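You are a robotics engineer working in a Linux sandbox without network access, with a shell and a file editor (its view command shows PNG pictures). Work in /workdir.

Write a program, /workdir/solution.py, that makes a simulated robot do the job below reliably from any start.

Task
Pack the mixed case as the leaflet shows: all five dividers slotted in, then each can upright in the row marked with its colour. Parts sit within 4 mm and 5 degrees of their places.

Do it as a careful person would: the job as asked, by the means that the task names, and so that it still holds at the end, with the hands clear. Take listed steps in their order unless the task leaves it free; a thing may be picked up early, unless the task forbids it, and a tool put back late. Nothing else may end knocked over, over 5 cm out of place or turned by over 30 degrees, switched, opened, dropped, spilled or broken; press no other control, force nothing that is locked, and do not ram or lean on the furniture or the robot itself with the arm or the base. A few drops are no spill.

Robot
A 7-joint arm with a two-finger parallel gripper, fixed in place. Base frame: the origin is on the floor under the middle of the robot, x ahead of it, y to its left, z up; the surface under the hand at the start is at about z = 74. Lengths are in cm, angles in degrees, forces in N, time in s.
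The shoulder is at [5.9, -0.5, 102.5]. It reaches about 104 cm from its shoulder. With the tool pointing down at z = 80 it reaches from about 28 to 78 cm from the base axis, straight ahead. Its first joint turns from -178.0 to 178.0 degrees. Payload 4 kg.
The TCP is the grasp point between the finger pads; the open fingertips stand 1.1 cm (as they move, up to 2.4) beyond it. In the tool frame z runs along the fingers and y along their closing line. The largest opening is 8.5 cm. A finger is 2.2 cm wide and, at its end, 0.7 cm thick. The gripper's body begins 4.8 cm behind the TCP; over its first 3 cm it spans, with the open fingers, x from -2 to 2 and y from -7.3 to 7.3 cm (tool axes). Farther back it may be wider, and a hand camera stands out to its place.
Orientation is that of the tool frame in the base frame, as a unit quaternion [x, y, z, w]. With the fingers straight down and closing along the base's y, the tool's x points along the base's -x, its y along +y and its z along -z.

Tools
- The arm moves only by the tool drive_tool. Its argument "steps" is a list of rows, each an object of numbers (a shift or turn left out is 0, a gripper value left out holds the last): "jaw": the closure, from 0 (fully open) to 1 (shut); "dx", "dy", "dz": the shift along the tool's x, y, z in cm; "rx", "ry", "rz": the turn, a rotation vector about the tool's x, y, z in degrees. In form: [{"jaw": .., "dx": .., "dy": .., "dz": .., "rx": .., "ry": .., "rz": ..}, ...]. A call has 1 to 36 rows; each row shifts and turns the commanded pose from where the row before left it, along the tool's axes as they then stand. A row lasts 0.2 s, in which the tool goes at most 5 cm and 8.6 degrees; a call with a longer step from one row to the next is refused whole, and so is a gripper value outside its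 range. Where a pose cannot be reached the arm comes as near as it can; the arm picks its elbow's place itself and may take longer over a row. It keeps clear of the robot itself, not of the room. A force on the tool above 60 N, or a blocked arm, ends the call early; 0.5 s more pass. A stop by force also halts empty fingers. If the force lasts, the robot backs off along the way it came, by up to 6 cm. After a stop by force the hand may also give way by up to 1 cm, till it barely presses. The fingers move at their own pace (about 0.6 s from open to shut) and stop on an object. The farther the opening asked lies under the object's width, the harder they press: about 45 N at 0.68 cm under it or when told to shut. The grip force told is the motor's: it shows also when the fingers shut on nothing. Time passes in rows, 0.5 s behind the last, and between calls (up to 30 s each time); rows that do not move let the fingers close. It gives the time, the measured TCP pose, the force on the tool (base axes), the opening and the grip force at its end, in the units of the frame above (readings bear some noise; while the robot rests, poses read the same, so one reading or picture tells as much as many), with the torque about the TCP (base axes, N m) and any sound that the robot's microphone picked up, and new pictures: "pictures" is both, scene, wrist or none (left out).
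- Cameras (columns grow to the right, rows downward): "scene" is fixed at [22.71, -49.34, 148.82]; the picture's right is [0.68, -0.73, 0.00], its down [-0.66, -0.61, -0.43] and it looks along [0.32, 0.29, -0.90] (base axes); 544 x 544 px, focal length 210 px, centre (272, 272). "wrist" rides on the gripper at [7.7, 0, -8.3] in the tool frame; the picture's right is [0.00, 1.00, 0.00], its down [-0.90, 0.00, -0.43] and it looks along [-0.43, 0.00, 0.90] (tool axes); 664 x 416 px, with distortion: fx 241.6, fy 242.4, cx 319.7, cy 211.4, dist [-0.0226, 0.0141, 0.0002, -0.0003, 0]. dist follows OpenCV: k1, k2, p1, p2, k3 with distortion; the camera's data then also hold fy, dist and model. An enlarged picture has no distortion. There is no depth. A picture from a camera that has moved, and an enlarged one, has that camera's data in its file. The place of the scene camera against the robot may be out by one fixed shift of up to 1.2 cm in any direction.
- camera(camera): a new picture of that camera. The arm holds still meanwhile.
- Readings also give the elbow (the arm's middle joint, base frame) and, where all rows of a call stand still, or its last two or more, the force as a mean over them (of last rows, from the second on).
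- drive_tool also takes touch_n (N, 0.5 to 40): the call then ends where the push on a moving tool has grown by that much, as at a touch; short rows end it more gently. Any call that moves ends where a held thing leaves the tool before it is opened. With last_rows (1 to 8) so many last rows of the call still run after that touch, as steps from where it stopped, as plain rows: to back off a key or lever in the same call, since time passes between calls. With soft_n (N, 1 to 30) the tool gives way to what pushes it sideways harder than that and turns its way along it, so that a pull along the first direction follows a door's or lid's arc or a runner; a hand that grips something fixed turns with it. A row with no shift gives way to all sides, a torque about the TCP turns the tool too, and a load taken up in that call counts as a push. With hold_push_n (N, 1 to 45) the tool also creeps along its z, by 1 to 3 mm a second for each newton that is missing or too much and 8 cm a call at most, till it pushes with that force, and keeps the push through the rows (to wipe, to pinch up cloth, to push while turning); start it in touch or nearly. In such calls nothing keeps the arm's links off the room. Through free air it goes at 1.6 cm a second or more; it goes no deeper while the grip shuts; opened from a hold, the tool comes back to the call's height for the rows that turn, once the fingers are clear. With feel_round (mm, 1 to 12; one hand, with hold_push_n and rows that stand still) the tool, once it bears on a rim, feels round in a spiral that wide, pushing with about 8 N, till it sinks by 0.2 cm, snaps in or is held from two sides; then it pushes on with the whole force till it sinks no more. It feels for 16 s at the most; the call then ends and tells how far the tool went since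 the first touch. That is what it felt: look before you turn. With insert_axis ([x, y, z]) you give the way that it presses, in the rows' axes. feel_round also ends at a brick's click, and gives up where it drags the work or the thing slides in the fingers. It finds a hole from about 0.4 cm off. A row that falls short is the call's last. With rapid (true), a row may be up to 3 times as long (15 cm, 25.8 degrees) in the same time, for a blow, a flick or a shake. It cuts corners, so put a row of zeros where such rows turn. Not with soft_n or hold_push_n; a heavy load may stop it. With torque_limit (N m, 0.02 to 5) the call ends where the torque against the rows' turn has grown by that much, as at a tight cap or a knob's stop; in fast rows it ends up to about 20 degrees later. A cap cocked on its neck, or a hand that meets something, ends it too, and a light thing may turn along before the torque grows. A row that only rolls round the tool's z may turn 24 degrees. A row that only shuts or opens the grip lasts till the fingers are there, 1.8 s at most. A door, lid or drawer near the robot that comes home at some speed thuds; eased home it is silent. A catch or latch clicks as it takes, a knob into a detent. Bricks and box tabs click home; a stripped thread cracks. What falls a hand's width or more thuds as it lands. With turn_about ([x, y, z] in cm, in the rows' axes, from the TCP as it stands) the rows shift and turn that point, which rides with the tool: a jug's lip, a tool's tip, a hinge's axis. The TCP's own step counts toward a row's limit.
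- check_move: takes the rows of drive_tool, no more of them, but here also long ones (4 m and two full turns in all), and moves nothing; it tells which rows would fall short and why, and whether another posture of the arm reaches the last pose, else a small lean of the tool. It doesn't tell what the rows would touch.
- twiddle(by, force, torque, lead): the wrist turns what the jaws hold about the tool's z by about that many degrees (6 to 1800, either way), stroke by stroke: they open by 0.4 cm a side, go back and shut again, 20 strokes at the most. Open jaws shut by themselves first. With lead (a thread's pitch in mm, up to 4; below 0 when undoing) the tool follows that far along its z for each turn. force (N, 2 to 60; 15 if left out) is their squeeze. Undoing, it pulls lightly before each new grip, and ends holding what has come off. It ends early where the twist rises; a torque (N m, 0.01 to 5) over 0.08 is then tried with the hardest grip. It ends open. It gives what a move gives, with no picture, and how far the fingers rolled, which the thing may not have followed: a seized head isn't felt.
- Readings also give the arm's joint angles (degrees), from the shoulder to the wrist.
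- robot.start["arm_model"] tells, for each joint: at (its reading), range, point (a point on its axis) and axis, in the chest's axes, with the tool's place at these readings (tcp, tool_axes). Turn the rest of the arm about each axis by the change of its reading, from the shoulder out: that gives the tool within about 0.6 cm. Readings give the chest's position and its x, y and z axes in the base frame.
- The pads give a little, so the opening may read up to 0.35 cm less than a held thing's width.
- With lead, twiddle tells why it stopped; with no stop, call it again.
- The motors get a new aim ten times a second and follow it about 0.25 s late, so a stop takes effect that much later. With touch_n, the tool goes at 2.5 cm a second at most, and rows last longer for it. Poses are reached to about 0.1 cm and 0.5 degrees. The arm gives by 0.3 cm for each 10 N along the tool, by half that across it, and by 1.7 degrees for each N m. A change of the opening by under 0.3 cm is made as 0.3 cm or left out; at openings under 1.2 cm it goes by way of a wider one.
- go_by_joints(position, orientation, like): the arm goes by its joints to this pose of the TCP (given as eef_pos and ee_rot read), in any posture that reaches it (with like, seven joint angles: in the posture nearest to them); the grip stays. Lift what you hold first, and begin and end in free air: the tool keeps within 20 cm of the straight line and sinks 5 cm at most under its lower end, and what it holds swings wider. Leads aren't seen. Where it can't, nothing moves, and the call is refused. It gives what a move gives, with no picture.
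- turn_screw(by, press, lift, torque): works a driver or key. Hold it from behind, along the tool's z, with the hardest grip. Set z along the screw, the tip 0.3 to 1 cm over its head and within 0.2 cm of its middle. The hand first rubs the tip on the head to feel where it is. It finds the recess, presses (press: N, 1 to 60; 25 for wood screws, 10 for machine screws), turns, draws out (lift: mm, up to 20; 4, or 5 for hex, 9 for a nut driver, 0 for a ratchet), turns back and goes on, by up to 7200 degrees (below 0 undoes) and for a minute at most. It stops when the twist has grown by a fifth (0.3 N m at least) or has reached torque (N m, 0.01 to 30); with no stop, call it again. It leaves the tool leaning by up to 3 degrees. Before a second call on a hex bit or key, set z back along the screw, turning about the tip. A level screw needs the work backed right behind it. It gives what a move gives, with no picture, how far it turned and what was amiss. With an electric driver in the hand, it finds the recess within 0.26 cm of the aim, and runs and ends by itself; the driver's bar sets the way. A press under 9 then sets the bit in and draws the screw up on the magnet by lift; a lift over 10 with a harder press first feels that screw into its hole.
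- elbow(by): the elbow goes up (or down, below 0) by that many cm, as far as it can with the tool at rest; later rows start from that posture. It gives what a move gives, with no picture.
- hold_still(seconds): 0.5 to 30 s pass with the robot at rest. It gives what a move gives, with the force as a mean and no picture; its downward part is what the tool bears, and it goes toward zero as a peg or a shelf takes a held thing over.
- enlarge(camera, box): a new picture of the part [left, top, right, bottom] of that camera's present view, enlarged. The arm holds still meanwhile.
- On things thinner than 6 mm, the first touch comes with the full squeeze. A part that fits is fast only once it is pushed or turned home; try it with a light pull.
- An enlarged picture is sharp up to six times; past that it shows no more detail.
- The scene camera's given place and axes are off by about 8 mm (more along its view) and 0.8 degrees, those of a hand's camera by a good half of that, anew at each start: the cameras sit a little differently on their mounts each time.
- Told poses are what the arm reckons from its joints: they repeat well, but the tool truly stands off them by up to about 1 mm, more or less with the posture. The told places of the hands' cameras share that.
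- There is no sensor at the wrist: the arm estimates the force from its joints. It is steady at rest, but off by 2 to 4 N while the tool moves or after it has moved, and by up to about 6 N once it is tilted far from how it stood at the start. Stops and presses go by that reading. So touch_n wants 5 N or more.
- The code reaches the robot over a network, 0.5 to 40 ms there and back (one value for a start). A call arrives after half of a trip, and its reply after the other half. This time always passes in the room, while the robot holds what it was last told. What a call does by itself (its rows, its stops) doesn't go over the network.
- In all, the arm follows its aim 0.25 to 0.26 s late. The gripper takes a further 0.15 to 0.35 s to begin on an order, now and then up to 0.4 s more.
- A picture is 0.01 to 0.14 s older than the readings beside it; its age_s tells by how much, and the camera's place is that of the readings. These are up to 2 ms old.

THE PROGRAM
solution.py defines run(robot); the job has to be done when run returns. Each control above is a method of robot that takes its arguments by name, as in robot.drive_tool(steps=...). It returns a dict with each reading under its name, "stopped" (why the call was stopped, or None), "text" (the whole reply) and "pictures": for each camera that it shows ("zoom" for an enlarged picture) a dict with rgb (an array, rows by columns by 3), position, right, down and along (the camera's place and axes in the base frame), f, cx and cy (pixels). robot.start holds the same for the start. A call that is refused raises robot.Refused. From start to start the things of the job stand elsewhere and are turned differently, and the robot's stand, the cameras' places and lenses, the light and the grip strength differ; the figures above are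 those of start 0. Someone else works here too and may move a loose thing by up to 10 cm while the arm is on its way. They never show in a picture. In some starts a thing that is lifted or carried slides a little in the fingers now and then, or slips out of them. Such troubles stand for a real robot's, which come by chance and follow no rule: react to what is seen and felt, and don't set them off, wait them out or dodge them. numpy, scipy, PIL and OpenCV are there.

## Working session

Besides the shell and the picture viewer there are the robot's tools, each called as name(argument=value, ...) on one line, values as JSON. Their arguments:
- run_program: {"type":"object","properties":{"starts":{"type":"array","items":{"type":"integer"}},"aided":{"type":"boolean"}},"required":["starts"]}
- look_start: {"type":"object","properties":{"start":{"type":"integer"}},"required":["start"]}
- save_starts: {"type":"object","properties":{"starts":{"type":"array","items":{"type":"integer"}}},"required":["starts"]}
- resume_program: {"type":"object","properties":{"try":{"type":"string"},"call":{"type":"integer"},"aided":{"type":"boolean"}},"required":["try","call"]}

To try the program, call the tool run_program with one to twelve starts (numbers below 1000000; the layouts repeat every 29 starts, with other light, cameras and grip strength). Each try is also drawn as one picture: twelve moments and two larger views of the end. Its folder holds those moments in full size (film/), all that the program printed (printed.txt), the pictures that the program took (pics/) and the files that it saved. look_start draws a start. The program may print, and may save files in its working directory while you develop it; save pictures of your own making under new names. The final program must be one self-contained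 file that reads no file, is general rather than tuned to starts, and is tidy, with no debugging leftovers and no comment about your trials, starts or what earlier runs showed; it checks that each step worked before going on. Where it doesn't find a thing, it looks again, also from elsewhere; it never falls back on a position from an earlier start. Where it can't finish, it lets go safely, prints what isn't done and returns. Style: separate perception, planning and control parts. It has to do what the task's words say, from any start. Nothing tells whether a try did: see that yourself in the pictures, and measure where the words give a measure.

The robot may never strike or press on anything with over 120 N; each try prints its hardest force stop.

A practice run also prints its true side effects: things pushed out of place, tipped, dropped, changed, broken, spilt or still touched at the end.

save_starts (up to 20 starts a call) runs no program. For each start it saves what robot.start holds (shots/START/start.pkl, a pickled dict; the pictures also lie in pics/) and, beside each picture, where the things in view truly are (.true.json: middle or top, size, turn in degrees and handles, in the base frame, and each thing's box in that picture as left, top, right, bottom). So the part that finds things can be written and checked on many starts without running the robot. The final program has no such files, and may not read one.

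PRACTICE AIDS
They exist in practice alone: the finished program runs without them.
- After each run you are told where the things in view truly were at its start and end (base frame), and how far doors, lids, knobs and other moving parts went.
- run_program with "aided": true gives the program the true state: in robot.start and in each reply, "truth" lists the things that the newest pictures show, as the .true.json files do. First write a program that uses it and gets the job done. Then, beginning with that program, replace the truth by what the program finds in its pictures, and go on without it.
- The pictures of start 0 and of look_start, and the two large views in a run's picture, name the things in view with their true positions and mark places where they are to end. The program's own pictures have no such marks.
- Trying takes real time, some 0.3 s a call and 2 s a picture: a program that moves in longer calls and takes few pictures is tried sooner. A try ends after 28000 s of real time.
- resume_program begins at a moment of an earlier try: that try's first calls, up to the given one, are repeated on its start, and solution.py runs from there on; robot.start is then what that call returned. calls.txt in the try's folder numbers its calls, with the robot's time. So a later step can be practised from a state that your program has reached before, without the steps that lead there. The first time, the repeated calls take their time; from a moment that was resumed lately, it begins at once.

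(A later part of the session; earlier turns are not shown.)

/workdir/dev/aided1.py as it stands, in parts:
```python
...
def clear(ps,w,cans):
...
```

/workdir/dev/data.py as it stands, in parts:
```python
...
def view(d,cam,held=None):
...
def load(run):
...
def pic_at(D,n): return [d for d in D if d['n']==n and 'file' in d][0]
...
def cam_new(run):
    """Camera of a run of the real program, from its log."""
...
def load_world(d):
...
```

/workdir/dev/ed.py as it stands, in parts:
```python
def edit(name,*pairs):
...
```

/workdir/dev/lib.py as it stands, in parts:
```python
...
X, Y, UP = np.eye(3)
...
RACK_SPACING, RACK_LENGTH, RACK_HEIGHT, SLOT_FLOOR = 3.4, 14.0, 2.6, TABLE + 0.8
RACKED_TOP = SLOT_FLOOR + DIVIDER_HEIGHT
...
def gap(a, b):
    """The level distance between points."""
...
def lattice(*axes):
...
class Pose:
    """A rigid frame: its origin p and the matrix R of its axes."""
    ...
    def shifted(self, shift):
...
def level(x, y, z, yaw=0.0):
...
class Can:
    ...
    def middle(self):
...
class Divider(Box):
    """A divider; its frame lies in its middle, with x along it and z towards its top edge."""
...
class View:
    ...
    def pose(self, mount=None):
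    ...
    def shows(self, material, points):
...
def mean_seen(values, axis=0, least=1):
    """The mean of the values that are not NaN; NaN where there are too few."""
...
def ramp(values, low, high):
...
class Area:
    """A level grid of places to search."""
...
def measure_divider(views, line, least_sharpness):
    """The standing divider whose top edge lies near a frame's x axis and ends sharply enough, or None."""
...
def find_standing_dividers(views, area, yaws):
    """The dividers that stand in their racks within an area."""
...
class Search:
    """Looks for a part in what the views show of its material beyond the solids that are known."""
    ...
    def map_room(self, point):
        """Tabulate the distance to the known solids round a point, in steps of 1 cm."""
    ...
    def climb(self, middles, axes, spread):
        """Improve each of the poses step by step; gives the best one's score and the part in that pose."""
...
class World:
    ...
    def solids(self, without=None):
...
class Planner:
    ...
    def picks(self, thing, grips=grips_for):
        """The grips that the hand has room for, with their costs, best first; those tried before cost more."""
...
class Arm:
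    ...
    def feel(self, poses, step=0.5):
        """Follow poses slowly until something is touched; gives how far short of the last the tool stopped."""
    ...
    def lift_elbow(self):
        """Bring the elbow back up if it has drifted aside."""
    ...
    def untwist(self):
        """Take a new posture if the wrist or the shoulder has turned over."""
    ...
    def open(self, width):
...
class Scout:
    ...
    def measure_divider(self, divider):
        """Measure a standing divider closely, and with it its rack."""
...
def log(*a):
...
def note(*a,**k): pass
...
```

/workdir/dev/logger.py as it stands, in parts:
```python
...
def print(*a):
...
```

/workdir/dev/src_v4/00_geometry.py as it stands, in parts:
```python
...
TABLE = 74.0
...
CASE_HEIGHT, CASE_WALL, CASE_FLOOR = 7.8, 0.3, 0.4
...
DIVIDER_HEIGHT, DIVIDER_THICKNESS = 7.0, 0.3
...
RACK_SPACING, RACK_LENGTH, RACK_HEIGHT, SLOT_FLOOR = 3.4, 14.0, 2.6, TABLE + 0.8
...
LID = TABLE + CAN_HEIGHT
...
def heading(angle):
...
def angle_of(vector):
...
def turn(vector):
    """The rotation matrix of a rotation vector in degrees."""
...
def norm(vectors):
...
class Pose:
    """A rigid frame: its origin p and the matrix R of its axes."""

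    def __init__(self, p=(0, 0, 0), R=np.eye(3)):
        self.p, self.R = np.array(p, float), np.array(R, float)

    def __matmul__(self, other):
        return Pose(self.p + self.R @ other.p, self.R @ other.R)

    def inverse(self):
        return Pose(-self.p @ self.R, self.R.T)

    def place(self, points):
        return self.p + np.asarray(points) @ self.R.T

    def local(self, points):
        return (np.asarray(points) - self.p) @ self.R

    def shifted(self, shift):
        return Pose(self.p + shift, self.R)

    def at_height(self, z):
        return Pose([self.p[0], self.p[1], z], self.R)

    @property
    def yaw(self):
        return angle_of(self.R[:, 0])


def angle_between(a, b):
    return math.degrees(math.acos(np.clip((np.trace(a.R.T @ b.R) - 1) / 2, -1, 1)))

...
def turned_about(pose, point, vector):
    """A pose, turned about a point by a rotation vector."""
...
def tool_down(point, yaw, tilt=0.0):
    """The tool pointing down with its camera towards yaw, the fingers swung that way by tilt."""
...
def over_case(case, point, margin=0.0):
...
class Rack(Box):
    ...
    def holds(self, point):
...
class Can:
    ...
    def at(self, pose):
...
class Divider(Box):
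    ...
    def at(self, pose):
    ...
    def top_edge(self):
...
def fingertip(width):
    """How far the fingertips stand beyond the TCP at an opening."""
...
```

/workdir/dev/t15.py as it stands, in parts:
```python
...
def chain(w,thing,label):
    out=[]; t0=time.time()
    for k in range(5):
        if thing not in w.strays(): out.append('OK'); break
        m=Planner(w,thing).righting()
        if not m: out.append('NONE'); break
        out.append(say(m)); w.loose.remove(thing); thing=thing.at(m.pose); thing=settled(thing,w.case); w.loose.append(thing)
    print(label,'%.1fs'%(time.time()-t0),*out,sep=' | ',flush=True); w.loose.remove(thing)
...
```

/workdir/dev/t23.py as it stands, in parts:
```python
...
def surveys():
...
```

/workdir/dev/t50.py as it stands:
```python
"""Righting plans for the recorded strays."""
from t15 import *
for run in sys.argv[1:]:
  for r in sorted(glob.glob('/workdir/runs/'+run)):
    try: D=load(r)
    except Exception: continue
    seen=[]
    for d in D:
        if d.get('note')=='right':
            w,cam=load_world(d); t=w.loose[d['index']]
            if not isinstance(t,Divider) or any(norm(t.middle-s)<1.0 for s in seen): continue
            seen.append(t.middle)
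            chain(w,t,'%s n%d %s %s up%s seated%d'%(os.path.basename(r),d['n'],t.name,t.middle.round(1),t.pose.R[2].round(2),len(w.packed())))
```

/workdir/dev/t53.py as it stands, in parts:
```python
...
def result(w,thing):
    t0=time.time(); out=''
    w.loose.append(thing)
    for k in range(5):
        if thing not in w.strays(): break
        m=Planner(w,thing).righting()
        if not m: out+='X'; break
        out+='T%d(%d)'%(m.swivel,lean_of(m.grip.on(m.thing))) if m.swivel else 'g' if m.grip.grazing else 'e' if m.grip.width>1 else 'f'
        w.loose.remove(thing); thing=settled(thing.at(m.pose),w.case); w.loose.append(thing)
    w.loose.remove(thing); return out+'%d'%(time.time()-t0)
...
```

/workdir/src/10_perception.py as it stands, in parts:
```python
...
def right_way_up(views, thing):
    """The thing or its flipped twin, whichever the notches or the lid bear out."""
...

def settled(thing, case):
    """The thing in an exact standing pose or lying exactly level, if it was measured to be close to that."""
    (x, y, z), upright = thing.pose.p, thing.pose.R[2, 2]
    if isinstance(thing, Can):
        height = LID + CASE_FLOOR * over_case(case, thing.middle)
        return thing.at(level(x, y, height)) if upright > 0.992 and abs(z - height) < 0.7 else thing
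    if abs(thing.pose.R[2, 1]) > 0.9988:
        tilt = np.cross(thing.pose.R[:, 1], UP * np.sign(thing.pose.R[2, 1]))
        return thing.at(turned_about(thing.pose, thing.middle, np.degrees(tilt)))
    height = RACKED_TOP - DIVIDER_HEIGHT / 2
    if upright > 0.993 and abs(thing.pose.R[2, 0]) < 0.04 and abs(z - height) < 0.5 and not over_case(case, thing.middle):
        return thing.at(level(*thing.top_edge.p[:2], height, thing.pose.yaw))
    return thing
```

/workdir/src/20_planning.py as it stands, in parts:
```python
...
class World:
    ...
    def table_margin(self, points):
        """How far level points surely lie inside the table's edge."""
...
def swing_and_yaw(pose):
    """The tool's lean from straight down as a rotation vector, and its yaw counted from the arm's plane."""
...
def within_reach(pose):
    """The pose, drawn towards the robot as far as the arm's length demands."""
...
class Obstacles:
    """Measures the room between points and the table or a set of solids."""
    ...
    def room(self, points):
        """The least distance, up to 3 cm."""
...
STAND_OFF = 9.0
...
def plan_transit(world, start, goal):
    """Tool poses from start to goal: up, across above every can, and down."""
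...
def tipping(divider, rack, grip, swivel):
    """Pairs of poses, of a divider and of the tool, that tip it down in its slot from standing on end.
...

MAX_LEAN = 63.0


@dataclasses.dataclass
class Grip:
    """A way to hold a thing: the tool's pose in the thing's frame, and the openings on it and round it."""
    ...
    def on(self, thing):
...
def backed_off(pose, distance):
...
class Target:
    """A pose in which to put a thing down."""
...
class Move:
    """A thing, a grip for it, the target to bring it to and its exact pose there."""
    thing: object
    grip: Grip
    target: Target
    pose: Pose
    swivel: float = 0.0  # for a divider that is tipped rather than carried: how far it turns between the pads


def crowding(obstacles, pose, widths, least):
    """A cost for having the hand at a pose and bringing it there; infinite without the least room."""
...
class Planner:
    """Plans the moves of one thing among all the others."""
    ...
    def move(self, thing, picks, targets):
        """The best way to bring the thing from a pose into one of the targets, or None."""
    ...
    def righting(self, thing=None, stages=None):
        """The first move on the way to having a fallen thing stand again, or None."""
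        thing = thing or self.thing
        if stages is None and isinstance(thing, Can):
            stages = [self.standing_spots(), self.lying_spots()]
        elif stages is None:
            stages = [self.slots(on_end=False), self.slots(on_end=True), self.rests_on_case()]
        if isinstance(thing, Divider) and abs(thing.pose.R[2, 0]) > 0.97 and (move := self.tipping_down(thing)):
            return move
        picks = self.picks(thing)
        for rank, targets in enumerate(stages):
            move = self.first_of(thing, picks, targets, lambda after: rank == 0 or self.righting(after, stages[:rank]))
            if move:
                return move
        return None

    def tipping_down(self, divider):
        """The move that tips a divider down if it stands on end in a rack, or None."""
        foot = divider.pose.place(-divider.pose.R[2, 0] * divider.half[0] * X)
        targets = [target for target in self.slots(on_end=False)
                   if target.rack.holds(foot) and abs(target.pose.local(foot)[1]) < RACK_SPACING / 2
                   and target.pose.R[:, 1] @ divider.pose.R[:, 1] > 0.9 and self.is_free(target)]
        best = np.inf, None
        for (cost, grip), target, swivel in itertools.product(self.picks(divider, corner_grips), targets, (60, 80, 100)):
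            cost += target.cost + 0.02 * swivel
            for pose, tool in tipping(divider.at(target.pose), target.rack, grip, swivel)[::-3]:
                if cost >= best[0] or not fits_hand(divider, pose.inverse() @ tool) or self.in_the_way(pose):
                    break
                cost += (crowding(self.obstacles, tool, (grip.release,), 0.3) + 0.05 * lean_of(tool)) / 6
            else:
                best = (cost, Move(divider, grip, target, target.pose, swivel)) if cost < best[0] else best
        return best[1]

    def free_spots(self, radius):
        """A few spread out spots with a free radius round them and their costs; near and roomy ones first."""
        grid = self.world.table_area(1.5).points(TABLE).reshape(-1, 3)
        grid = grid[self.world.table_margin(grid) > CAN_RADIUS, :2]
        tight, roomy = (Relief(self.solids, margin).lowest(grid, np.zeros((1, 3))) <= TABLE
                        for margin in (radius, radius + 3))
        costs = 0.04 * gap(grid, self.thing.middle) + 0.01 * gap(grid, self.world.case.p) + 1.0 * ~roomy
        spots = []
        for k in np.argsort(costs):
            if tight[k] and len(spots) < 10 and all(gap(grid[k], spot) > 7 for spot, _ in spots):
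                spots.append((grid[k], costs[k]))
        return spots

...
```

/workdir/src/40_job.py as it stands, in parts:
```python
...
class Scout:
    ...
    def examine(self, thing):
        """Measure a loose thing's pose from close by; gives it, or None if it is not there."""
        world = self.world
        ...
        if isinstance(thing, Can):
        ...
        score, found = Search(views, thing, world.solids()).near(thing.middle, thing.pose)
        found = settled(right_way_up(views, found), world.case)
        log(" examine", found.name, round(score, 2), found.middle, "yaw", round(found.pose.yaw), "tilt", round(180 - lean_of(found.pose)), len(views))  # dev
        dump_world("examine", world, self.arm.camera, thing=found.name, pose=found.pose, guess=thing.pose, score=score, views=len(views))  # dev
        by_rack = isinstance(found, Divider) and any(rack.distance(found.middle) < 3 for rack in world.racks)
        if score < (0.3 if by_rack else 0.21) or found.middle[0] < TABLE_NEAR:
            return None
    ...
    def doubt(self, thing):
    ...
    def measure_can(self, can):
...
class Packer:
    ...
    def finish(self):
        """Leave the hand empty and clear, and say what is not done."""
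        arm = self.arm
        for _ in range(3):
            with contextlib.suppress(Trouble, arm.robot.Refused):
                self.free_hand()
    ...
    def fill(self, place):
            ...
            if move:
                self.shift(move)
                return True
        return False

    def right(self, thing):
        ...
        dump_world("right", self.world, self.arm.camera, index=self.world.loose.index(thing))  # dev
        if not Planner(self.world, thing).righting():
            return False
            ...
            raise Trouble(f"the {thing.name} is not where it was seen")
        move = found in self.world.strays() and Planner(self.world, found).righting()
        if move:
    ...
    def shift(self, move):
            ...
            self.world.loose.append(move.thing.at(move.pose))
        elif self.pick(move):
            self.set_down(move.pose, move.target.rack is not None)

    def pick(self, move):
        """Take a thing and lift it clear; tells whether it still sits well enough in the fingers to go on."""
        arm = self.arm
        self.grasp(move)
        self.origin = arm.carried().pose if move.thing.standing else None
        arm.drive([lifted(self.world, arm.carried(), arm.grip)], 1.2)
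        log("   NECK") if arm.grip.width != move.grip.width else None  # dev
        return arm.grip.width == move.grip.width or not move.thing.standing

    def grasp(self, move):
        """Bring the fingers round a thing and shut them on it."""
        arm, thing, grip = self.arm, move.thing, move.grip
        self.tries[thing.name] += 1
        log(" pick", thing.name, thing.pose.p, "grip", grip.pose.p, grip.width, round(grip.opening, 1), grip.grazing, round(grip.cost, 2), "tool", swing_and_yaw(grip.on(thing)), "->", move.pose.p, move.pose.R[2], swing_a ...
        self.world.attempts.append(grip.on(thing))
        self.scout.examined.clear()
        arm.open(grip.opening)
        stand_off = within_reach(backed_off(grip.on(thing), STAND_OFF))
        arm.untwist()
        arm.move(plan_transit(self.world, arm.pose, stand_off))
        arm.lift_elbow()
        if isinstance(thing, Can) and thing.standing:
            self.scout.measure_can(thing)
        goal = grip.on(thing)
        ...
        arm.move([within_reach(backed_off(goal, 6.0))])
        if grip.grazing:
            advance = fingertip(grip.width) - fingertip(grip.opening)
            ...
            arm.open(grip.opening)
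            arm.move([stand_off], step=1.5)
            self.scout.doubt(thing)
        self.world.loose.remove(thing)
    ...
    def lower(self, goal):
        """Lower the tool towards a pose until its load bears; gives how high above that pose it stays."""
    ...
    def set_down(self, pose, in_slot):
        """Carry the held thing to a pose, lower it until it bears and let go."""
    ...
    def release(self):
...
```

```bash
cd /workdir/dev; rm -f /tmp/m.png; python3 - <<'EOF'
from data import *
D=load('022_start64')
P=[d for d in D if 'file' in d and (119<=d['n']<=126 or 143<=d['n']<=146)]
print([(d['n'],np.round(d['eef_pos']).tolist()) for d in P])
ims=[cv2.imread(d['file']) for d in P][:6]
cv2.imwrite('/tmp/m.png',np.vstack([np.hstack(ims[i:i+2]) for i in (0,2,4)]))
for d in D:
    if 130<=d['n']<=142 and 'call' in d: print(d['n'],d['by'][0:3],np.round(d['eef_pos'],1),np.round(d['force'],1),d['width'],(d['stopped'] or '')[:50])
for s,a,b in ((59,137,148),(65,106,116)):
  for d in load('022_start%d'%s):
    if a<=d['n']<=b and 'call' in d: print(s,d['n'],d['by'][0:3],np.round(d['eef_pos'],1),np.round(d['force'],1),d['width'],(d['stopped'] or '')[:50])
EOF
```

```text
[(120, [46.0, 13.0, 108.0]), (122, [51.0, 20.0, 107.0]), (124, [46.0, 29.0, 108.0]), (126, [38.0, 19.0, 107.0]), (144, [44.0, 25.0, 98.0]), (146, [49.0, 16.0, 99.0])]
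130 ['look', 'views_from', 'opposite_views'] [ 44.3  23.4 107.4] [-0.7 -0.6  0.6] 8.52 
131 ['set_jaws', 'open', 'grasp'] [ 44.4  23.4 107.3] [-0.5  0.2 -0.4] 2.95 
132 ['drive', 'move', 'grasp'] [ 45.8  21.7 113.1] [-1.2 -1.2 -1. ] 2.95 
133 ['drive', 'move', 'grasp'] [ 46.7  21.5 110.2] [-1.  -1.5  1.8] 2.95 
134 ['drive', 'feel', 'grasp'] [ 48.1  21.5 104.3] [-1.4 -1.   0.5] 2.95 
135 ['set_jaws', 'take', 'grasp'] [ 48.1  21.5 104.3] [-1.4 -1.2  0.7] 0.29 
136 ['drive', 'move', 'shift'] [30.7 20.2 93.3] [ 1.9 -0.8  2. ] 0.29 
137 ['drive', 'move', 'shift'] [34.2 20.2 81.4] [-1.   0.1  2. ] 0.29 
138 ['drive', 'feel', 'lower'] [34.3 20.2 81. ] [-0.8  0.3  0.5] 0.29 stopped in row 3: the force on the tool changed by
139 ['set_jaws', 'open', 'release'] [34.3 20.2 81. ] [-0.5  0.5 -0.3] 1.99 
140 ['drive', 'move', 'release'] [33.9 20.2 86. ] [-1.   0.6  0.2] 1.99 
141 ['drive', 'move', 'release'] [33.6 20.2 90. ] [-1.1 -0.3  0.3] 1.99 
142 ['set_jaws', 'open', 'views_from'] [33.6 20.1 90. ] [ 0.  -1.4  0.9] 8.47 
59 137 ['drive', 'move', 'grasp'] [ 41.5  14.9 109.2] [-0.4 -0.9 -2.2] 2.96 
59 138 ['drive', 'move', 'grasp'] [ 43.   14.3 106.6] [-0.6 -0.7  0.4] 2.96 
59 139 ['drive', 'feel', 'grasp'] [ 45.9  13.5 101.6] [-1.3 -1.3 -0.8] 2.96 
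59 140 ['set_jaws', 'take', 'grasp'] [ 45.9  13.5 101.6] [-1.8 -1.2 -1.3] 0.33 
59 141 ['drive', 'move', 'shift'] [64.4  8.8 93.1] [-0.4 -1.1  0.8] 0.33 
59 142 ['drive', 'move', 'shift'] [60.9  9.7 81.7] [1.9 0.9 2.8] 0.3 
59 143 ['drive', 'feel', 'lower'] [60.8  9.7 81.2] [1.  0.9 0.7] 0.3 stopped in row 3: the force on the tool changed by
59 144 ['set_jaws', 'open', 'release'] [60.8  9.8 81.2] [ 0.   0.7 -0.4] 2.0 
59 145 ['drive', 'move', 'release'] [60.7  9.8 86.2] [-1.1  0.2 -1.1] 2.0 
59 146 ['drive', 'move', 'release'] [60.7  9.7 90.2] [-0.3 -0.8 -1.5] 2.0 
59 147 ['set_jaws', 'open', 'views_from'] [60.8  9.8 90.2] [ 0.  -0.9 -0.3] 8.51 
59 148 ['drive', 'views_from', 'opposite_views'] [47.5 17.2 98.4] [ 0.6 -0.2  2. ] 8.51 
65 106 ['drive', 'move', 'grasp'] [ 40.3  22.2 110.2] [ 0.6  0.  -1.3] 3.01 
65 107 ['drive', 'move', 'grasp'] [ 41.   21.9 107.4] [1.2 0.1 1.6] 3.01 
65 108 ['drive', 'feel', 'grasp'] [ 42.4  21.  101.6] [1.6 1.7 2.2] 3.01 
65 109 ['set_jaws', 'take', 'grasp'] [ 42.3  21.  101.6] [1.3 0.7 2.3] 0.31 
65 110 ['drive', 'move', 'shift'] [59.2 16.2 93.9] [0.8 2.9 2.1] 0.28 
65 111 ['drive', 'move', 'shift'] [56.4 16.8 81.6] [3.4 1.2 3.1] 0.28 
65 112 ['drive', 'feel', 'lower'] [56.4 16.8 81.3] [1.  1.3 1.8] 0.28 stopped in row 3: the force on the tool changed by
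65 113 ['set_jaws', 'open', 'release'] [56.4 16.8 81.3] [1.3 1.3 0.8] 2.01 
65 114 ['drive', 'move', 'release'] [57.6 16.6 86.1] [-0.2  2.9 -1.1] 2.01 
65 115 ['drive', 'move', 'release'] [58.5 16.4 90. ] [1.  0.2 1.1] 2.01 
65 116 ['set_jaws', 'open', 'views_from'] [58.5 16.4 90. ] [-0.4  0.3  0.6] 8.53 
```

View /tmp/m.png

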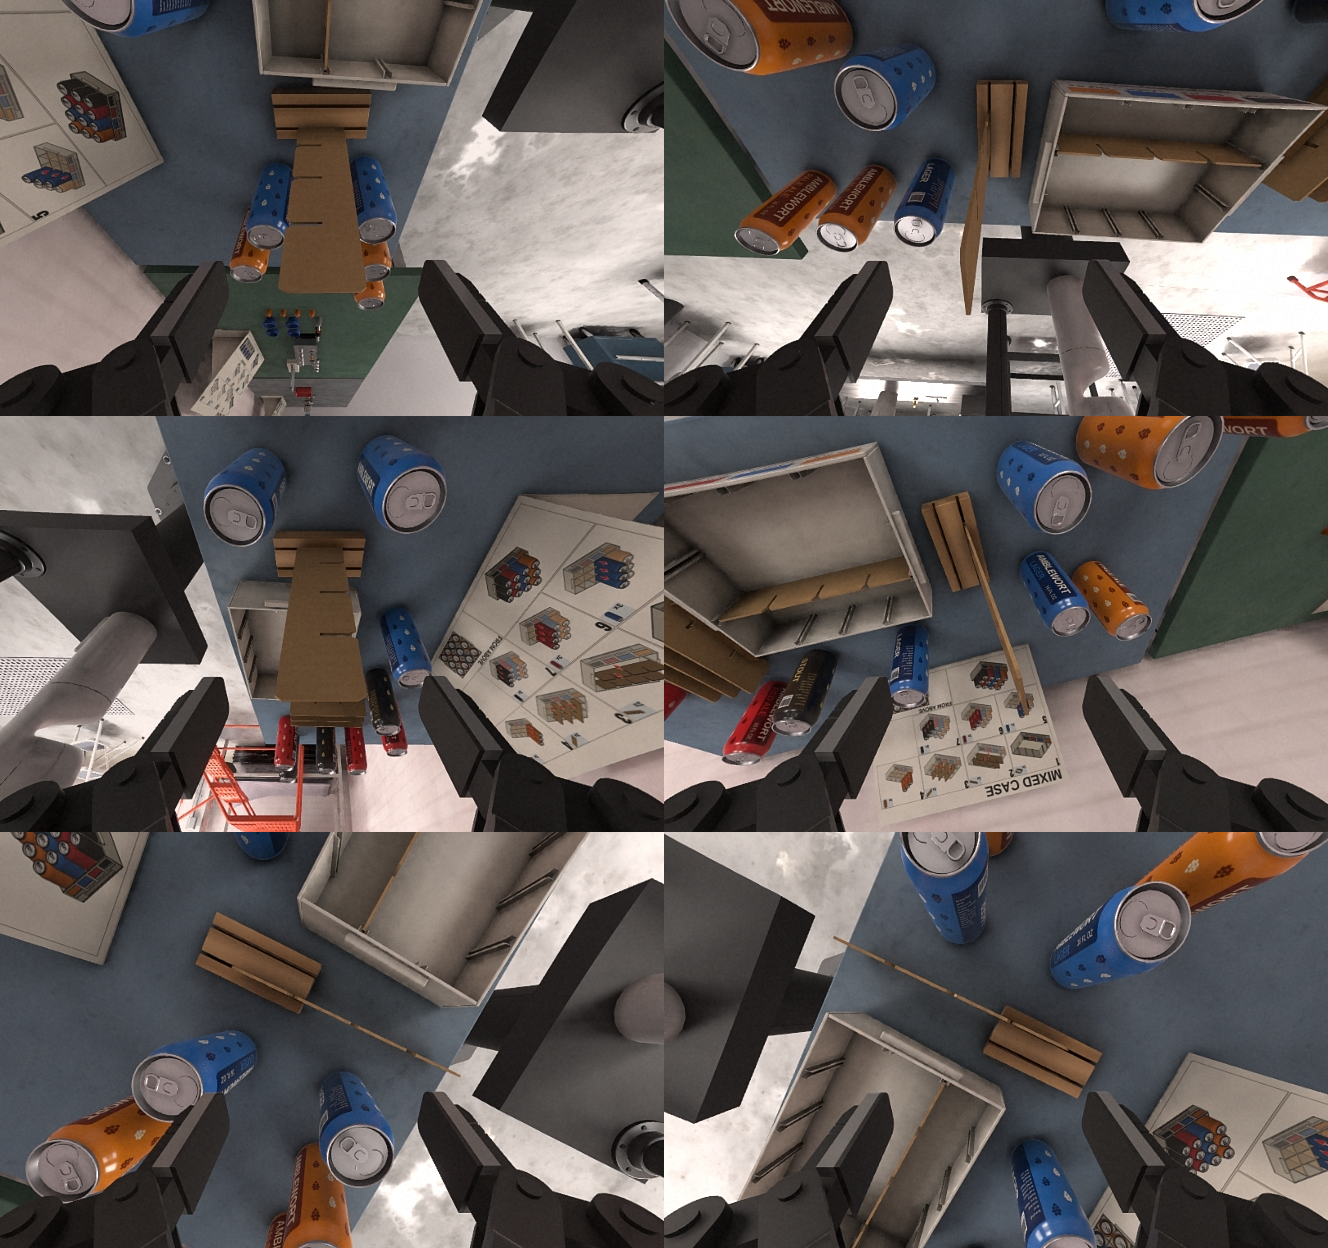

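```bash
cd /workdir/dev; cat > /tmp/t.py <<'EOF'
from data import *
import lib
D,cam,case=cam_new('022_start64')
V=[view(pic_at(D,n),cam) for n in (144,146)]
lib.STAT=[]
for x,y in ((46.35,20.44),(42.5,20.4)):
    print(measure_divider(V,level(x,y,RACKED_TOP,1.25),0.25),[(s[0].p,s[0].yaw,*np.round(s[1:],2)) for s in lib.STAT[-1:]])
S=[view(d,cam) for d in D if 'file' in d and 146<d['n']<=172]; lib.STAT=[]
print([(t.name,t.middle) for t in find_standing_dividers(S,Area((20,-60),(80,55),0.2),np.arange(0,180,2))])
print([(s[0].p.round(1),round(s[0].yaw),*np.round(s[1:],2)) for s in lib.STAT if s[0].p[1]>15][:6])
EOF
PYTHONPATH=. python3 /tmp/t.py | sed 's/np.float64//g'
```

```text
Traceback (most recent call last):
  File "/tmp/t.py", line 1, in <module>
    from data import *
  File "/workdir/dev/data.py", line 1, in <module>
    import sys,glob,json,pickle,os,cv2,numpy as np,subprocess,time,warnings
ModuleNotFoundError: No module named 'cv2'
```

```bash
cd /workdir/dev; cp /tmp/t.py tmp_t.py; python3 tmp_t.py | sed 's/np.float64//g'
```

```text
None [(array([46.35, 20.42, 81.8 ]), 1.645974680568013, (0.99), (0.0), (0.49))]
None [(array([42.5 , 20.31, 81.8 ]), 1.6011599752984045, (1.0), (0.11), (0.49))]
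[('short divider', array([ 49.8 , -28.52,  78.3 ])), ('short divider', array([ 49.7, -31.9,  78.3])), ('short divider', array([ 49.85, -25.11,  78.3 ])), ('short divider', array([46.35, 20.35, 78.3 ])), ('long divider', array([45.49, -2.65, 78.3 ]))]
[(array([47.6, 20.4, 81.8]), 2, (0.84), (0.28), (0.49)), (array([59.3, 44.9, 81.8]), 36, (0.11), (0.04), (1.09)), (array([61. , 46.1, 81.8]), 35, (0.12), (0.04), (1.08)), (array([63.3, 47.7, 81.8]), 35, (0.1), (0.04), (1.1)), (array([34.6, 45.8, 81.8]), 96, (0.07), (0.27), (1.17)), (array([34.4, 47.8, 81.8]), 96, (0.07), (0.27), (1.17))]
```

```bash
cd /workdir/dev; cat > tmp_t.py <<'EOF'
from data import *
import lib
D=load('022_start64'); d=[d for d in D if d.get('note')=='examine' and d['n']==180][0]
w,cam=load_world(d)
S=[view(d,cam) for d in D if 'file' in d and 146<d['n']<=172]
E=[view(d,cam) for d in D if 'file' in d and 172<d['n']<=180]
part=Divider('long',Pose())
for V in (S,E):
  s=Search(V,part,w.solids())
  for r in w.racks:
    for slot in r.slots:
        p=slot.shifted(3.5*UP); s.map_room(p.p); t0=time.time()
        sc,t=s.climb(p.p+np.outer([-4,0,4],p.R[:,0]),np.array([p.R]*3),1.0); print(p.p,round(sc,2),t.middle,t.pose.R[2],round(time.time()-t0,1))
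  print()
EOF
python3 tmp_t.py | sed 's/np.float64//g'
```

```text
[ 49.87 -25.13  78.3 ] 0.0 [ 49.84 -24.06  78.89] [ 0.06 -0.29  0.96] 0.4
[ 49.77 -28.53  78.3 ] 0.0 [ 53.   -25.93  82.23] [-0.02 -0.04  1.  ] 0.4
[ 49.66 -31.93  78.3 ] 0.0 [ 56.5  -33.05  79.47] [-0.11  0.4   0.91] 0.4
[46.43 17.04 78.3 ] 0.19 [42.58 19.01 80.08] [0.17 0.01 0.99] 0.4
[46.35 20.44 78.3 ] 0.19 [42.73 19.07 80.01] [0.15 0.01 0.99] 0.4

[ 49.87 -25.13  78.3 ] 0.01 [ 50.07 -23.5   80.88] [ 0.09 -0.17  0.98] 0.1
[ 49.77 -28.53  78.3 ] 0.02 [ 50.21 -25.51  81.21] [ 0.13 -0.67  0.73] 0.1
[ 49.66 -31.93  78.3 ] 0.01 [ 55.31 -34.22  78.77] [0.05 0.01 1.  ] 0.1
[46.43 17.04 78.3 ] 0.27 [42.16 18.95 80.12] [0.18 0.05 0.98] 0.1
[46.35 20.44 78.3 ] 0.32 [48.66 19.98 77.53] [-0.08  0.99  0.13] 0.1
```

```bash
cd /workdir/dev; cat > tmp_e.py <<'EOF'
from ed import edit
edit('00_geometry.py',
('''    @property
    def standing(self):
        return self.pose.R[2, 2] > 0.9999 and''','''    @property
    def on_end(self):
        return abs(self.pose.R[2, 0]) > 0.97

    @property
    def standing(self):
        return self.pose.R[2, 2] > 0.9999 and'''))
edit('10_perception.py',
(('def settled(thing, case):',None),'''def least_match(thing):
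    """The score that a thing found by search needs; it is highest for a flat divider, which a bare rack resembles."""
    return 0.21 if isinstance(thing, Can) or thing.on_end else 0.3 + 0.12 * abs(thing.pose.R[2, 1])


def settled(thing, case, racks):
    """The thing standing or lying exactly as its support has it, if it was measured to be close to that."""
    (x, y, z), (lengthwise, flat, upright) = thing.pose.p, thing.pose.R[2]
    if isinstance(thing, Can):
        height = LID + CASE_FLOOR * over_case(case, thing.middle)
        return thing.at(level(x, y, height)) if upright > 0.992 and abs(z - height) < 0.7 else thing
    if thing.on_end:
        pose = thing.pose @ Pose(R=turn(-math.degrees(upright * lengthwise) * Y))
        return thing.at(pose.at_height(SLOT_FLOOR + abs(lengthwise) * thing.half[0]))
    if abs(flat) > 0.9988:
        tilt = np.cross(thing.pose.R[:, 1], UP * np.sign(flat))
        return thing.at(turned_about(thing.pose, thing.middle, np.degrees(tilt)))
    height = RACKED_TOP - DIVIDER_HEIGHT / 2
    off_centre = any(rack.holds(thing.middle) and abs(rack.pose.local(thing.middle)[0]) > 2 for rack in racks)
    if upright > 0.993 and abs(lengthwise) < 0.04 and abs(z - height) < 0.5:
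        if not off_centre and not over_case(case, thing.middle):
            return thing.at(level(*thing.top_edge.p[:2], height, thing.pose.yaw))
    return thing
'''))
edit('20_planning.py',
('''    swivel: float = 0.0  # for a divider that is tipped rather than carried: how far it turns between the pads
''','''    way: str = "carry"  # or, for a divider, "tip" or "push"
    swivel: float = 0.0  # how far a tipped divider turns between the pads
'''),
('Move(divider, grip, target, target.pose, swivel)','Move(divider, grip, target, target.pose, "tip", swivel)'),
('abs(thing.pose.R[2, 0]) > 0.97 and (move','thing.on_end and (move'),
('''    def free_spots(self, radius):
''','''    def pushing(self):
        """A push that brings a fallen divider out of a tight spot to where it can be righted, or None."""
        thing, points = self.thing, self.thing.pose.place(self.thing.outline) + 0.3 * UP
        least = min(self.obstacles.room(points), 0.3) - 0.3
        for distance, axis, side in itertools.product((4, 7, 10, 14), (0, 2), (-1, 1)):
            direction = side * thing.pose.R[:, axis]
            shift = distance * heading(angle_of(direction))
            pose = thing.pose.shifted(shift)
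            if (abs(direction[2]) < 0.3 and self.world.table_margin(pose.p) > 2
                    and all(self.obstacles.room(points + share * shift) >= least for share in np.linspace(0, 1, 8))):
                grip = self.pusher(thing.middle - thing.half[axis] * direction, shift)
                if grip and self.righting(thing.at(pose)):
                    return Move(thing, grip, Target(pose), pose, "push")
        return None

    def pusher(self, edge, shift):
        """The best way to stand the fingers behind a point on the thing's edge for a push, or None."""
        tip = edge - PUSH_RUN_UP * shift / norm(shift)
        tip[2] = max(tip[2] - 1.0, TABLE + 0.7)
        itself, best = Obstacles([self.thing]), (np.inf, None)
        for change, tilt in itertools.product(range(0, 360, 90), (0, -20, 20)):
            tool = backed_off(tool_down(tip, angle_of(shift) + change, tilt), fingertip(PUSH_OPENING))
            cost = 0.03 * abs(tilt) + crowding(itself, tool, (PUSH_OPENING,), 0.2)
            cost += sum(crowding(self.obstacles, tool.shifted(share * shift * (1 + 2 / norm(shift))), (PUSH_OPENING,), 0.2)
                        for share in np.linspace(0, 1, 4))
            if cost < best[0]:
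                best = cost, Grip(self.thing.pose.inverse() @ tool, PUSH_OPENING, PUSH_OPENING, PUSH_OPENING, cost)
        return best[1]

    def recovery(self):
        """The next move for a fallen or misplaced thing, or None."""
        return self.righting() or (self.pushing() if isinstance(self.thing, Divider) else None)

    def free_spots(self, radius):
'''),
('''MAX_LEAN = 63.0
''','''MAX_LEAN = 63.0
PUSH_OPENING, PUSH_RUN_UP = 1.5, 3.0
'''))
edit('40_job.py',
('''        by_rack = isinstance(found, Divider) and any(rack.distance(found.middle) < 3 for rack in world.racks)
        if score < (0.3 if by_rack else 0.21) or''','''        if score < least_match(found) or'''),
('settled(right_way_up(views, found), world.case)','settled(right_way_up(views, found), world.case, world.racks)'),
('''        if not Planner(self.world, thing).righting():''','''        if not Planner(self.world, thing).recovery():'''),
('''and Planner(self.world, found).righting()''','''and Planner(self.world, found).recovery()'''),
('''            self.shift(move)
        return True

    # ---- Handling''','''            {"carry": self.shift, "tip": self.tip, "push": self.push}[move.way](move)
        return True

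    # ---- Handling'''),
(('''        arm = self.arm
        if move.swivel:''','''    def pick(self, move):'''),'''        if self.pick(move):
            self.set_down(move.pose, move.target.rack is not None)

    def tip(self, move):
        """Tip a divider that stands on end down into its slot."""
        arm, divider = self.arm, move.thing.at(move.pose)
        self.grasp(move)
        arm.move([tool for _, tool in tipping(divider, move.target.rack, arm.grip, move.swivel)], step=1.0)
        self.lower(arm.pose)
        self.release()
        self.world.loose.append(divider)

    def push(self, move):
        """Slide a fallen divider along with the fingertips."""
        arm, start, shift = self.arm, move.grip.on(move.thing), move.pose.p - move.thing.pose.p
        self.approach(move)
        if arm.feel([start, start.shifted(-1.2 * UP)]) > 2.0:
            self.retreat()
            self.scout.doubt(move.thing)
        arm.move([arm.pose.shifted(0.3 * UP)])
        arm.feel([arm.pose.shifted(shift * (1 + (PUSH_RUN_UP - 1.2) / norm(shift)))])
        arm.move([arm.pose.shifted(0.5 * UP - shift / norm(shift))])
        self.retreat()
        self.world.loose[self.world.loose.index(move.thing)] = move.thing.at(move.pose)

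'''),
(('    def grasp(self, move):','        if grip.grazing:'),'''    def approach(self, move):
        """Bring the fingers, opened for the move, to just short of where they meet its thing."""
        arm, thing, grip = self.arm, move.thing, move.grip
        self.tries[thing.name] += 1
        log(" pick", move.way, thing.name, thing.pose.p, "grip", grip.pose.p, grip.width, round(grip.opening, 1), grip.grazing, round(grip.cost, 2), "tool", swing_and_yaw(grip.on(thing)), "->", move.pose.p, move.pose.R[2], swing_and_yaw(move.pose @ grip.pose))  # dev
        self.world.attempts.append(grip.on(thing))
        self.scout.examined.clear()
        arm.open(grip.opening)
        arm.untwist()
        arm.move(plan_transit(self.world, arm.pose, within_reach(backed_off(grip.on(thing), STAND_OFF))))
        arm.lift_elbow()
        if isinstance(thing, Can) and thing.standing:
            self.scout.measure_can(thing)
        note("pick", thing=thing.name, pose=thing.pose)  # dev
        arm.move([within_reach(backed_off(grip.on(thing), 6.0))])

    def grasp(self, move):
        """Bring the fingers round a thing and shut them on it."""
        arm, thing, grip = self.arm, move.thing, move.grip
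        self.approach(move)
        goal = grip.on(thing)
'''),
('''            arm.move([stand_off], step=1.5)
''','''            arm.move([within_reach(backed_off(goal, STAND_OFF))], step=1.5)
'''),
('''        arm = self.arm
        arm.open(arm.grip.release)
        arm.move([backed_off''','''        self.arm.open(self.arm.grip.release)
        self.retreat()

    def retreat(self):
        arm = self.arm
        arm.move([backed_off'''))
EOF
cat ed.py; python3 tmp_e.py; sed -i 's/settled(thing,w.case)/settled(thing,w.case,w.racks)/; s/Planner(w,thing).righting()/Planner(w,thing).recovery()/; s/return .w%.1f op/return m.way+'"'"' w%.1f op/' t15.py; sed -i "s/settled(thing.at(m.pose),w.case)/settled(thing.at(m.pose),w.case,w.racks)/; s/Planner(w,thing).righting()/Planner(w,thing).recovery()/; s/out+='T%d/out+='p' if m.way=='push' else 'T%d/" t53.py; python3 t50.py '022_start5[8]' '022_start6[1235]' | cut -c1-420
```

```text
def edit(name,*pairs):
    p='/workdir/src/'+name; s=open(p).read()
    for a,b in pairs:
        if isinstance(a,tuple):
            i=s.index(a[0]); j=s.index(a[1],i) if a[1] else len(s); s=s[:i]+b+s[j:]
        else:
            assert s.count(a)==1,(name,a,s.count(a)); s=s.replace(a,b)
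    open(p,'w').write(s)
022_start58 n157 long divider [42.5  6.6 79.4] up[-0.    0.7   0.72] seated1 | 6.3s | NONE
022_start61 n97 long divider [41.7 -1.6 77.8] up[0.   0.45 0.89] seated1 | 0.6s | carry w0.3 op2.4 gr0 ra0 L26>0 [50. 14. 78.] up[0. 0. 1.] rk1 | OK
022_start61 n186 short divider [ 41.1 -22.   74.1] up[ 0.  1. -0.] seated2 | 1.9s | NONE
022_start62 n97 long divider [45.  22.3 75.7] up[-0.   -0.9  -0.44] seated1 | 1.0s | carry w0.3 op8.1 gr0 ra23 L48>60 [45. 26. 89.] up[1. 0. 0.] rk1 | tip w0.3 op3.0 gr0 ra0 L0>89 [45. 26. 78.] up[0. 0. 1.] rk1 | OK
022_start62 n117 long divider [44.9 26.4 88.9] up[1. 0. 0.] seated1 | 0.1s | tip w0.3 op3.0 gr0 ra0 L0>89 [45. 26. 78.] up[0. 0. 1.] rk1 | OK
022_start62 n190 long divider [43.9 20.8 74. ] up[-0.  1. -0.] seated1 | 1.2s | NONE
022_start63 n97 long divider [55.5 17.4 76.7] up[ 0.  1. -0.] seated1 | 4.7s | push w1.5 op1.5 gr0 ra0 L0>0 [52. 17. 77.] up[ 0.  1. -0.] rk0 | carry w7.0 op8.5 gr0 ra0 L0>0 [57.  3. 82.] up[0. 1. 0.] rk0 | carry w7.0 op8.5 gr0 ra0 L45>45 [55. 22. 89.] up[1. 0. 0.] rk1 | tip w0.3 op3.0 gr0 ra0 L0>89 [57. 22. 78.] up[0. 0. 1.] rk1 | OK
022_start65 n73 long divider [41.2  2.5 79.1] up[-0.29  0.95 -0.12] seated0 | 1.1s | carry w7.0 op8.5 gr0 ra0 L28>45 [44. 19. 89.] up[-1.  0.  0.] rk1 | tip w0.3 op3.0 gr0 ra0 L14>75 [44. 19. 78.] up[0. 0. 1.] rk1 | OK
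022_start65 n91 long divider [44.2 19.2 89. ] up[-1.  0.  0.] seated0 | 0.3s | tip w0.3 op3.0 gr0 ra0 L14>75 [44. 19. 78.] up[0. 0. 1.] rk1 | OK
022_start65 n212 short divider [ 43.3 -19.8  79.7] up[ 0.01 -0.64  0.77] seated2 | 0.7s | carry w0.3 op2.4 gr0 ra0 L47>30 [44. 20. 78.] up[0. 0. 1.] rk1 | OK
022_start65 n301 short divider [ 44.3 -21.5  76.9] up[-0. -1. -0.] seated3 | 0.5s | NONE
```

```bash
cd /workdir/dev; cat > t57.py <<'EOF'
from t15 import *
for run,n in (('022_start58',157),('022_start61',186),('022_start62',190),('022_start65',301)):
  d=[d for d in load(run) if d.get('note')=='right' and d['n']==n][0]
  w,cam=load_world(d); thing=w.loose[d['index']]; P=Planner(w,thing); print(run,thing.middle)
  points=thing.pose.place(thing.outline)+0.3*UP; least=min(P.obstacles.room(points),0.3)-0.3
  for distance,axis,side in itertools.product((4,7,10,14),(0,2),(-1,1)):
    direction=side*thing.pose.R[:,axis]; shift=distance*heading(angle_of(direction)); pose=thing.pose.shifted(shift)
    if abs(direction[2])>0.3: continue
    room=min(P.obstacles.room(points+s*shift) for s in np.linspace(0,1,8))
    if room<least: continue
    g=P.pusher(thing.middle-thing.half[axis]*direction,shift); a=thing.at(pose)
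    print('  ',shift.round(),'margin %.1f room %.1f/%.1f'%(w.table_margin(pose.p),room,least),'pusher',g is not None,'picks',len(P.picks(a)),'right',P.righting(a) is not None)
EOF
python3 t57.py
```

```text
022_start58 [42.48  6.55 79.39]
   [-4. -0.  0.] margin 8.6 room 0.5/0.0 pusher True picks 46 right False
   [4. 0. 0.] margin 16.6 room 0.5/0.0 pusher False picks 5 right False
   [-7. -1.  0.] margin 5.6 room 0.5/0.0 pusher True picks 63 right False
   [7. 1. 0.] margin 19.6 room 0.5/0.0 pusher False picks 6 right False
   [-10.  -1.   0.] margin 2.6 room 0.5/0.0 pusher True picks 84 right False
   [10.  1.  0.] margin 18.0 room 0.5/0.0 pusher False picks 5 right False
   [-14.  -2.   0.] margin -1.4 room 0.5/0.0 pusher True picks 102 right False
   [14.  2.  0.] margin 14.0 room 0.5/0.0 pusher False picks 8 right False
022_start61 [ 41.12 -21.98  74.14]
   [4. 0. 0.] margin 17.8 room -0.0/-0.3 pusher True picks 0 right False
   [-4. -0.  0.] margin 13.0 room -0.0/-0.3 pusher True picks 0 right False
   [-0.  4.  0.] margin 16.7 room -0.0/-0.3 pusher False picks 0 right False
   [7. 1. 0.] margin 14.8 room -0.1/-0.3 pusher True picks 0 right False
   [-7. -1.  0.] margin 10.0 room -0.0/-0.3 pusher True picks 0 right False
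   [-1.  7.  0.] margin 16.5 room -0.0/-0.3 pusher False picks 0 right False
   [10.  1.  0.] margin 11.8 room -0.1/-0.3 pusher False picks 1 right True
   [-10.  -1.   0.] margin 7.0 room -0.0/-0.3 pusher True picks 0 right False
   [-1. 10.  0.] margin 16.3 room -0.1/-0.3 pusher False picks 0 right False
   [14.  1.  0.] margin 7.8 room -0.1/-0.3 pusher False picks 2 right True
   [-14.  -1.   0.] margin 3.0 room -0.0/-0.3 pusher True picks 0 right False
   [-1. 14.  0.] margin 16.1 room -0.0/-0.3 pusher False picks 0 right False
022_start62 [43.89 20.77 74.05]
   [-4.  0.  0.] margin 11.9 room -0.6/-0.6 pusher True picks 0 right False
   [ 4. -0.  0.] margin 19.8 room -0.6/-0.6 pusher False picks 1 right True
   [-0. -4.  0.] margin 15.3 room -0.3/-0.6 pusher False picks 0 right False
   [-7.  1.  0.] margin 8.9 room -0.5/-0.6 pusher True picks 0 right False
   [ 7. -1.  0.] margin 22.8 room -0.5/-0.6 pusher False picks 2 right True
   [-1. -7.  0.] margin 14.9 room -0.3/-0.6 pusher False picks 0 right False
   [-10.   1.   0.] margin 5.9 room -0.6/-0.6 pusher True picks 0 right False
   [10. -1.  0.] margin 22.5 room -0.6/-0.6 pusher False picks 1 right True
   [ -1. -10.   0.] margin 14.5 room -0.3/-0.6 pusher False picks 0 right False
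   [-14.   1.   0.] margin 1.9 room -0.3/-0.6 pusher True picks 0 right False
   [ -1. -14.   0.] margin 14.0 room -0.3/-0.6 pusher False picks 2 right True
022_start65 [ 44.27 -21.47  76.9 ]
   [-4. -0.  0.] margin 11.9 room 0.6/0.0 pusher False picks 0 right False
   [4. 0. 0.] margin 19.8 room 0.6/0.0 pusher False picks 8 right True
   [-7. -0.  0.] margin 8.9 room 0.6/0.0 pusher False picks 0 right False
   [7. 0. 0.] margin 22.8 room 0.6/0.0 pusher False picks 13 right True
   [-10.  -1.   0.] margin 5.9 room 0.6/0.0 pusher False picks 1 right True
   [10.  1.  0.] margin 22.7 room 0.6/0.0 pusher False picks 22 right True
   [-14.  -1.   0.] margin 1.9 room 0.6/0.0 pusher False picks 6 right True
   [14.  1.  0.] margin 18.7 room 0.6/0.0 pusher False picks 27 right True
```

```bash
cd /workdir/dev; cat > t58.py <<'EOF'
"""Wood on both sides of the standing dividers of recorded surveys."""
from data import *
def racked(views,divider):
    sides=[]
    for side in (-1,1):
        points=divider.pose.place(lattice(np.arange(-4,4.1),side*np.array([0.8,1.2]),[TABLE+RACK_HEIGHT-divider.middle[2]]))
        shown=np.array([mean_seen(view.shows('card',points),least=9) for view in views])
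        slants=np.array([gap(view.pose().p,divider.middle)/(view.pose().p[2]-TABLE) for view in views])
        w=np.isfinite(shown)*ramp(slants,0.9,0.3)+1e-6
        sides.append(np.average(np.nan_to_num(shown),weights=w))
    return min(sides)
T=[];F=[]
for r in sorted(glob.glob('/workdir/runs/02[012]_*')):
    D=load(r); prev=0
    for d in [d for d in D if d.get('note')=='survey'][:4]:
        w,cam=load_world(d); L=[t for t in w.loose if isinstance(t,Divider) and t.standing]
        P=[p for p in D if 'file' in p and p['n']<=d['n'] and ('sweep' in p['by'] or 'view_case' in p['by'])][-12:]
        if not L: continue
        V=[view(p,cam) for p in P]; tr=[t for p in P for t in (p['truth'] or []) if 'div' in t['name']]
        for t in L:
            ok=any(norm(t.middle-q['centre'])<1.2 and q['tilt']<5 for q in tr)
            (T if ok else F).append((round(racked(V,t),2),os.path.basename(r),d['n'],t.middle.round().tolist()))
print(len(T),sorted(T)[:8]); print(sorted(F))
EOF
python3 t58.py | sed 's/np.float64//g'
```

```text
270 [((0.01), '022_start60', 113, [45.0, -30.0, 78.0]), ((0.15), '021_start30', 65, [49.0, 9.0, 78.0]), ((0.19), '022_start64', 242, [51.0, -30.0, 78.0]), ((0.53), '020_start44', 26, [45.0, -38.0, 78.0]), ((0.6), '020_start32', 26, [42.0, -31.0, 78.0]), ((0.63), '022_start61', 97, [42.0, -31.0, 78.0]), ((0.64), '022_start61', 26, [42.0, -31.0, 78.0]), ((0.65), '022_start58', 119, [46.0, -35.0, 78.0])]
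[((0.2), '022_start58', 89, [43.0, 4.0, 78.0]), ((0.2), '022_start58', 119, [43.0, 4.0, 78.0]), ((0.39), '021_start40', 64, [55.0, 14.0, 78.0]), ((0.91), '022_start59', 65, [51.0, 11.0, 78.0])]
```

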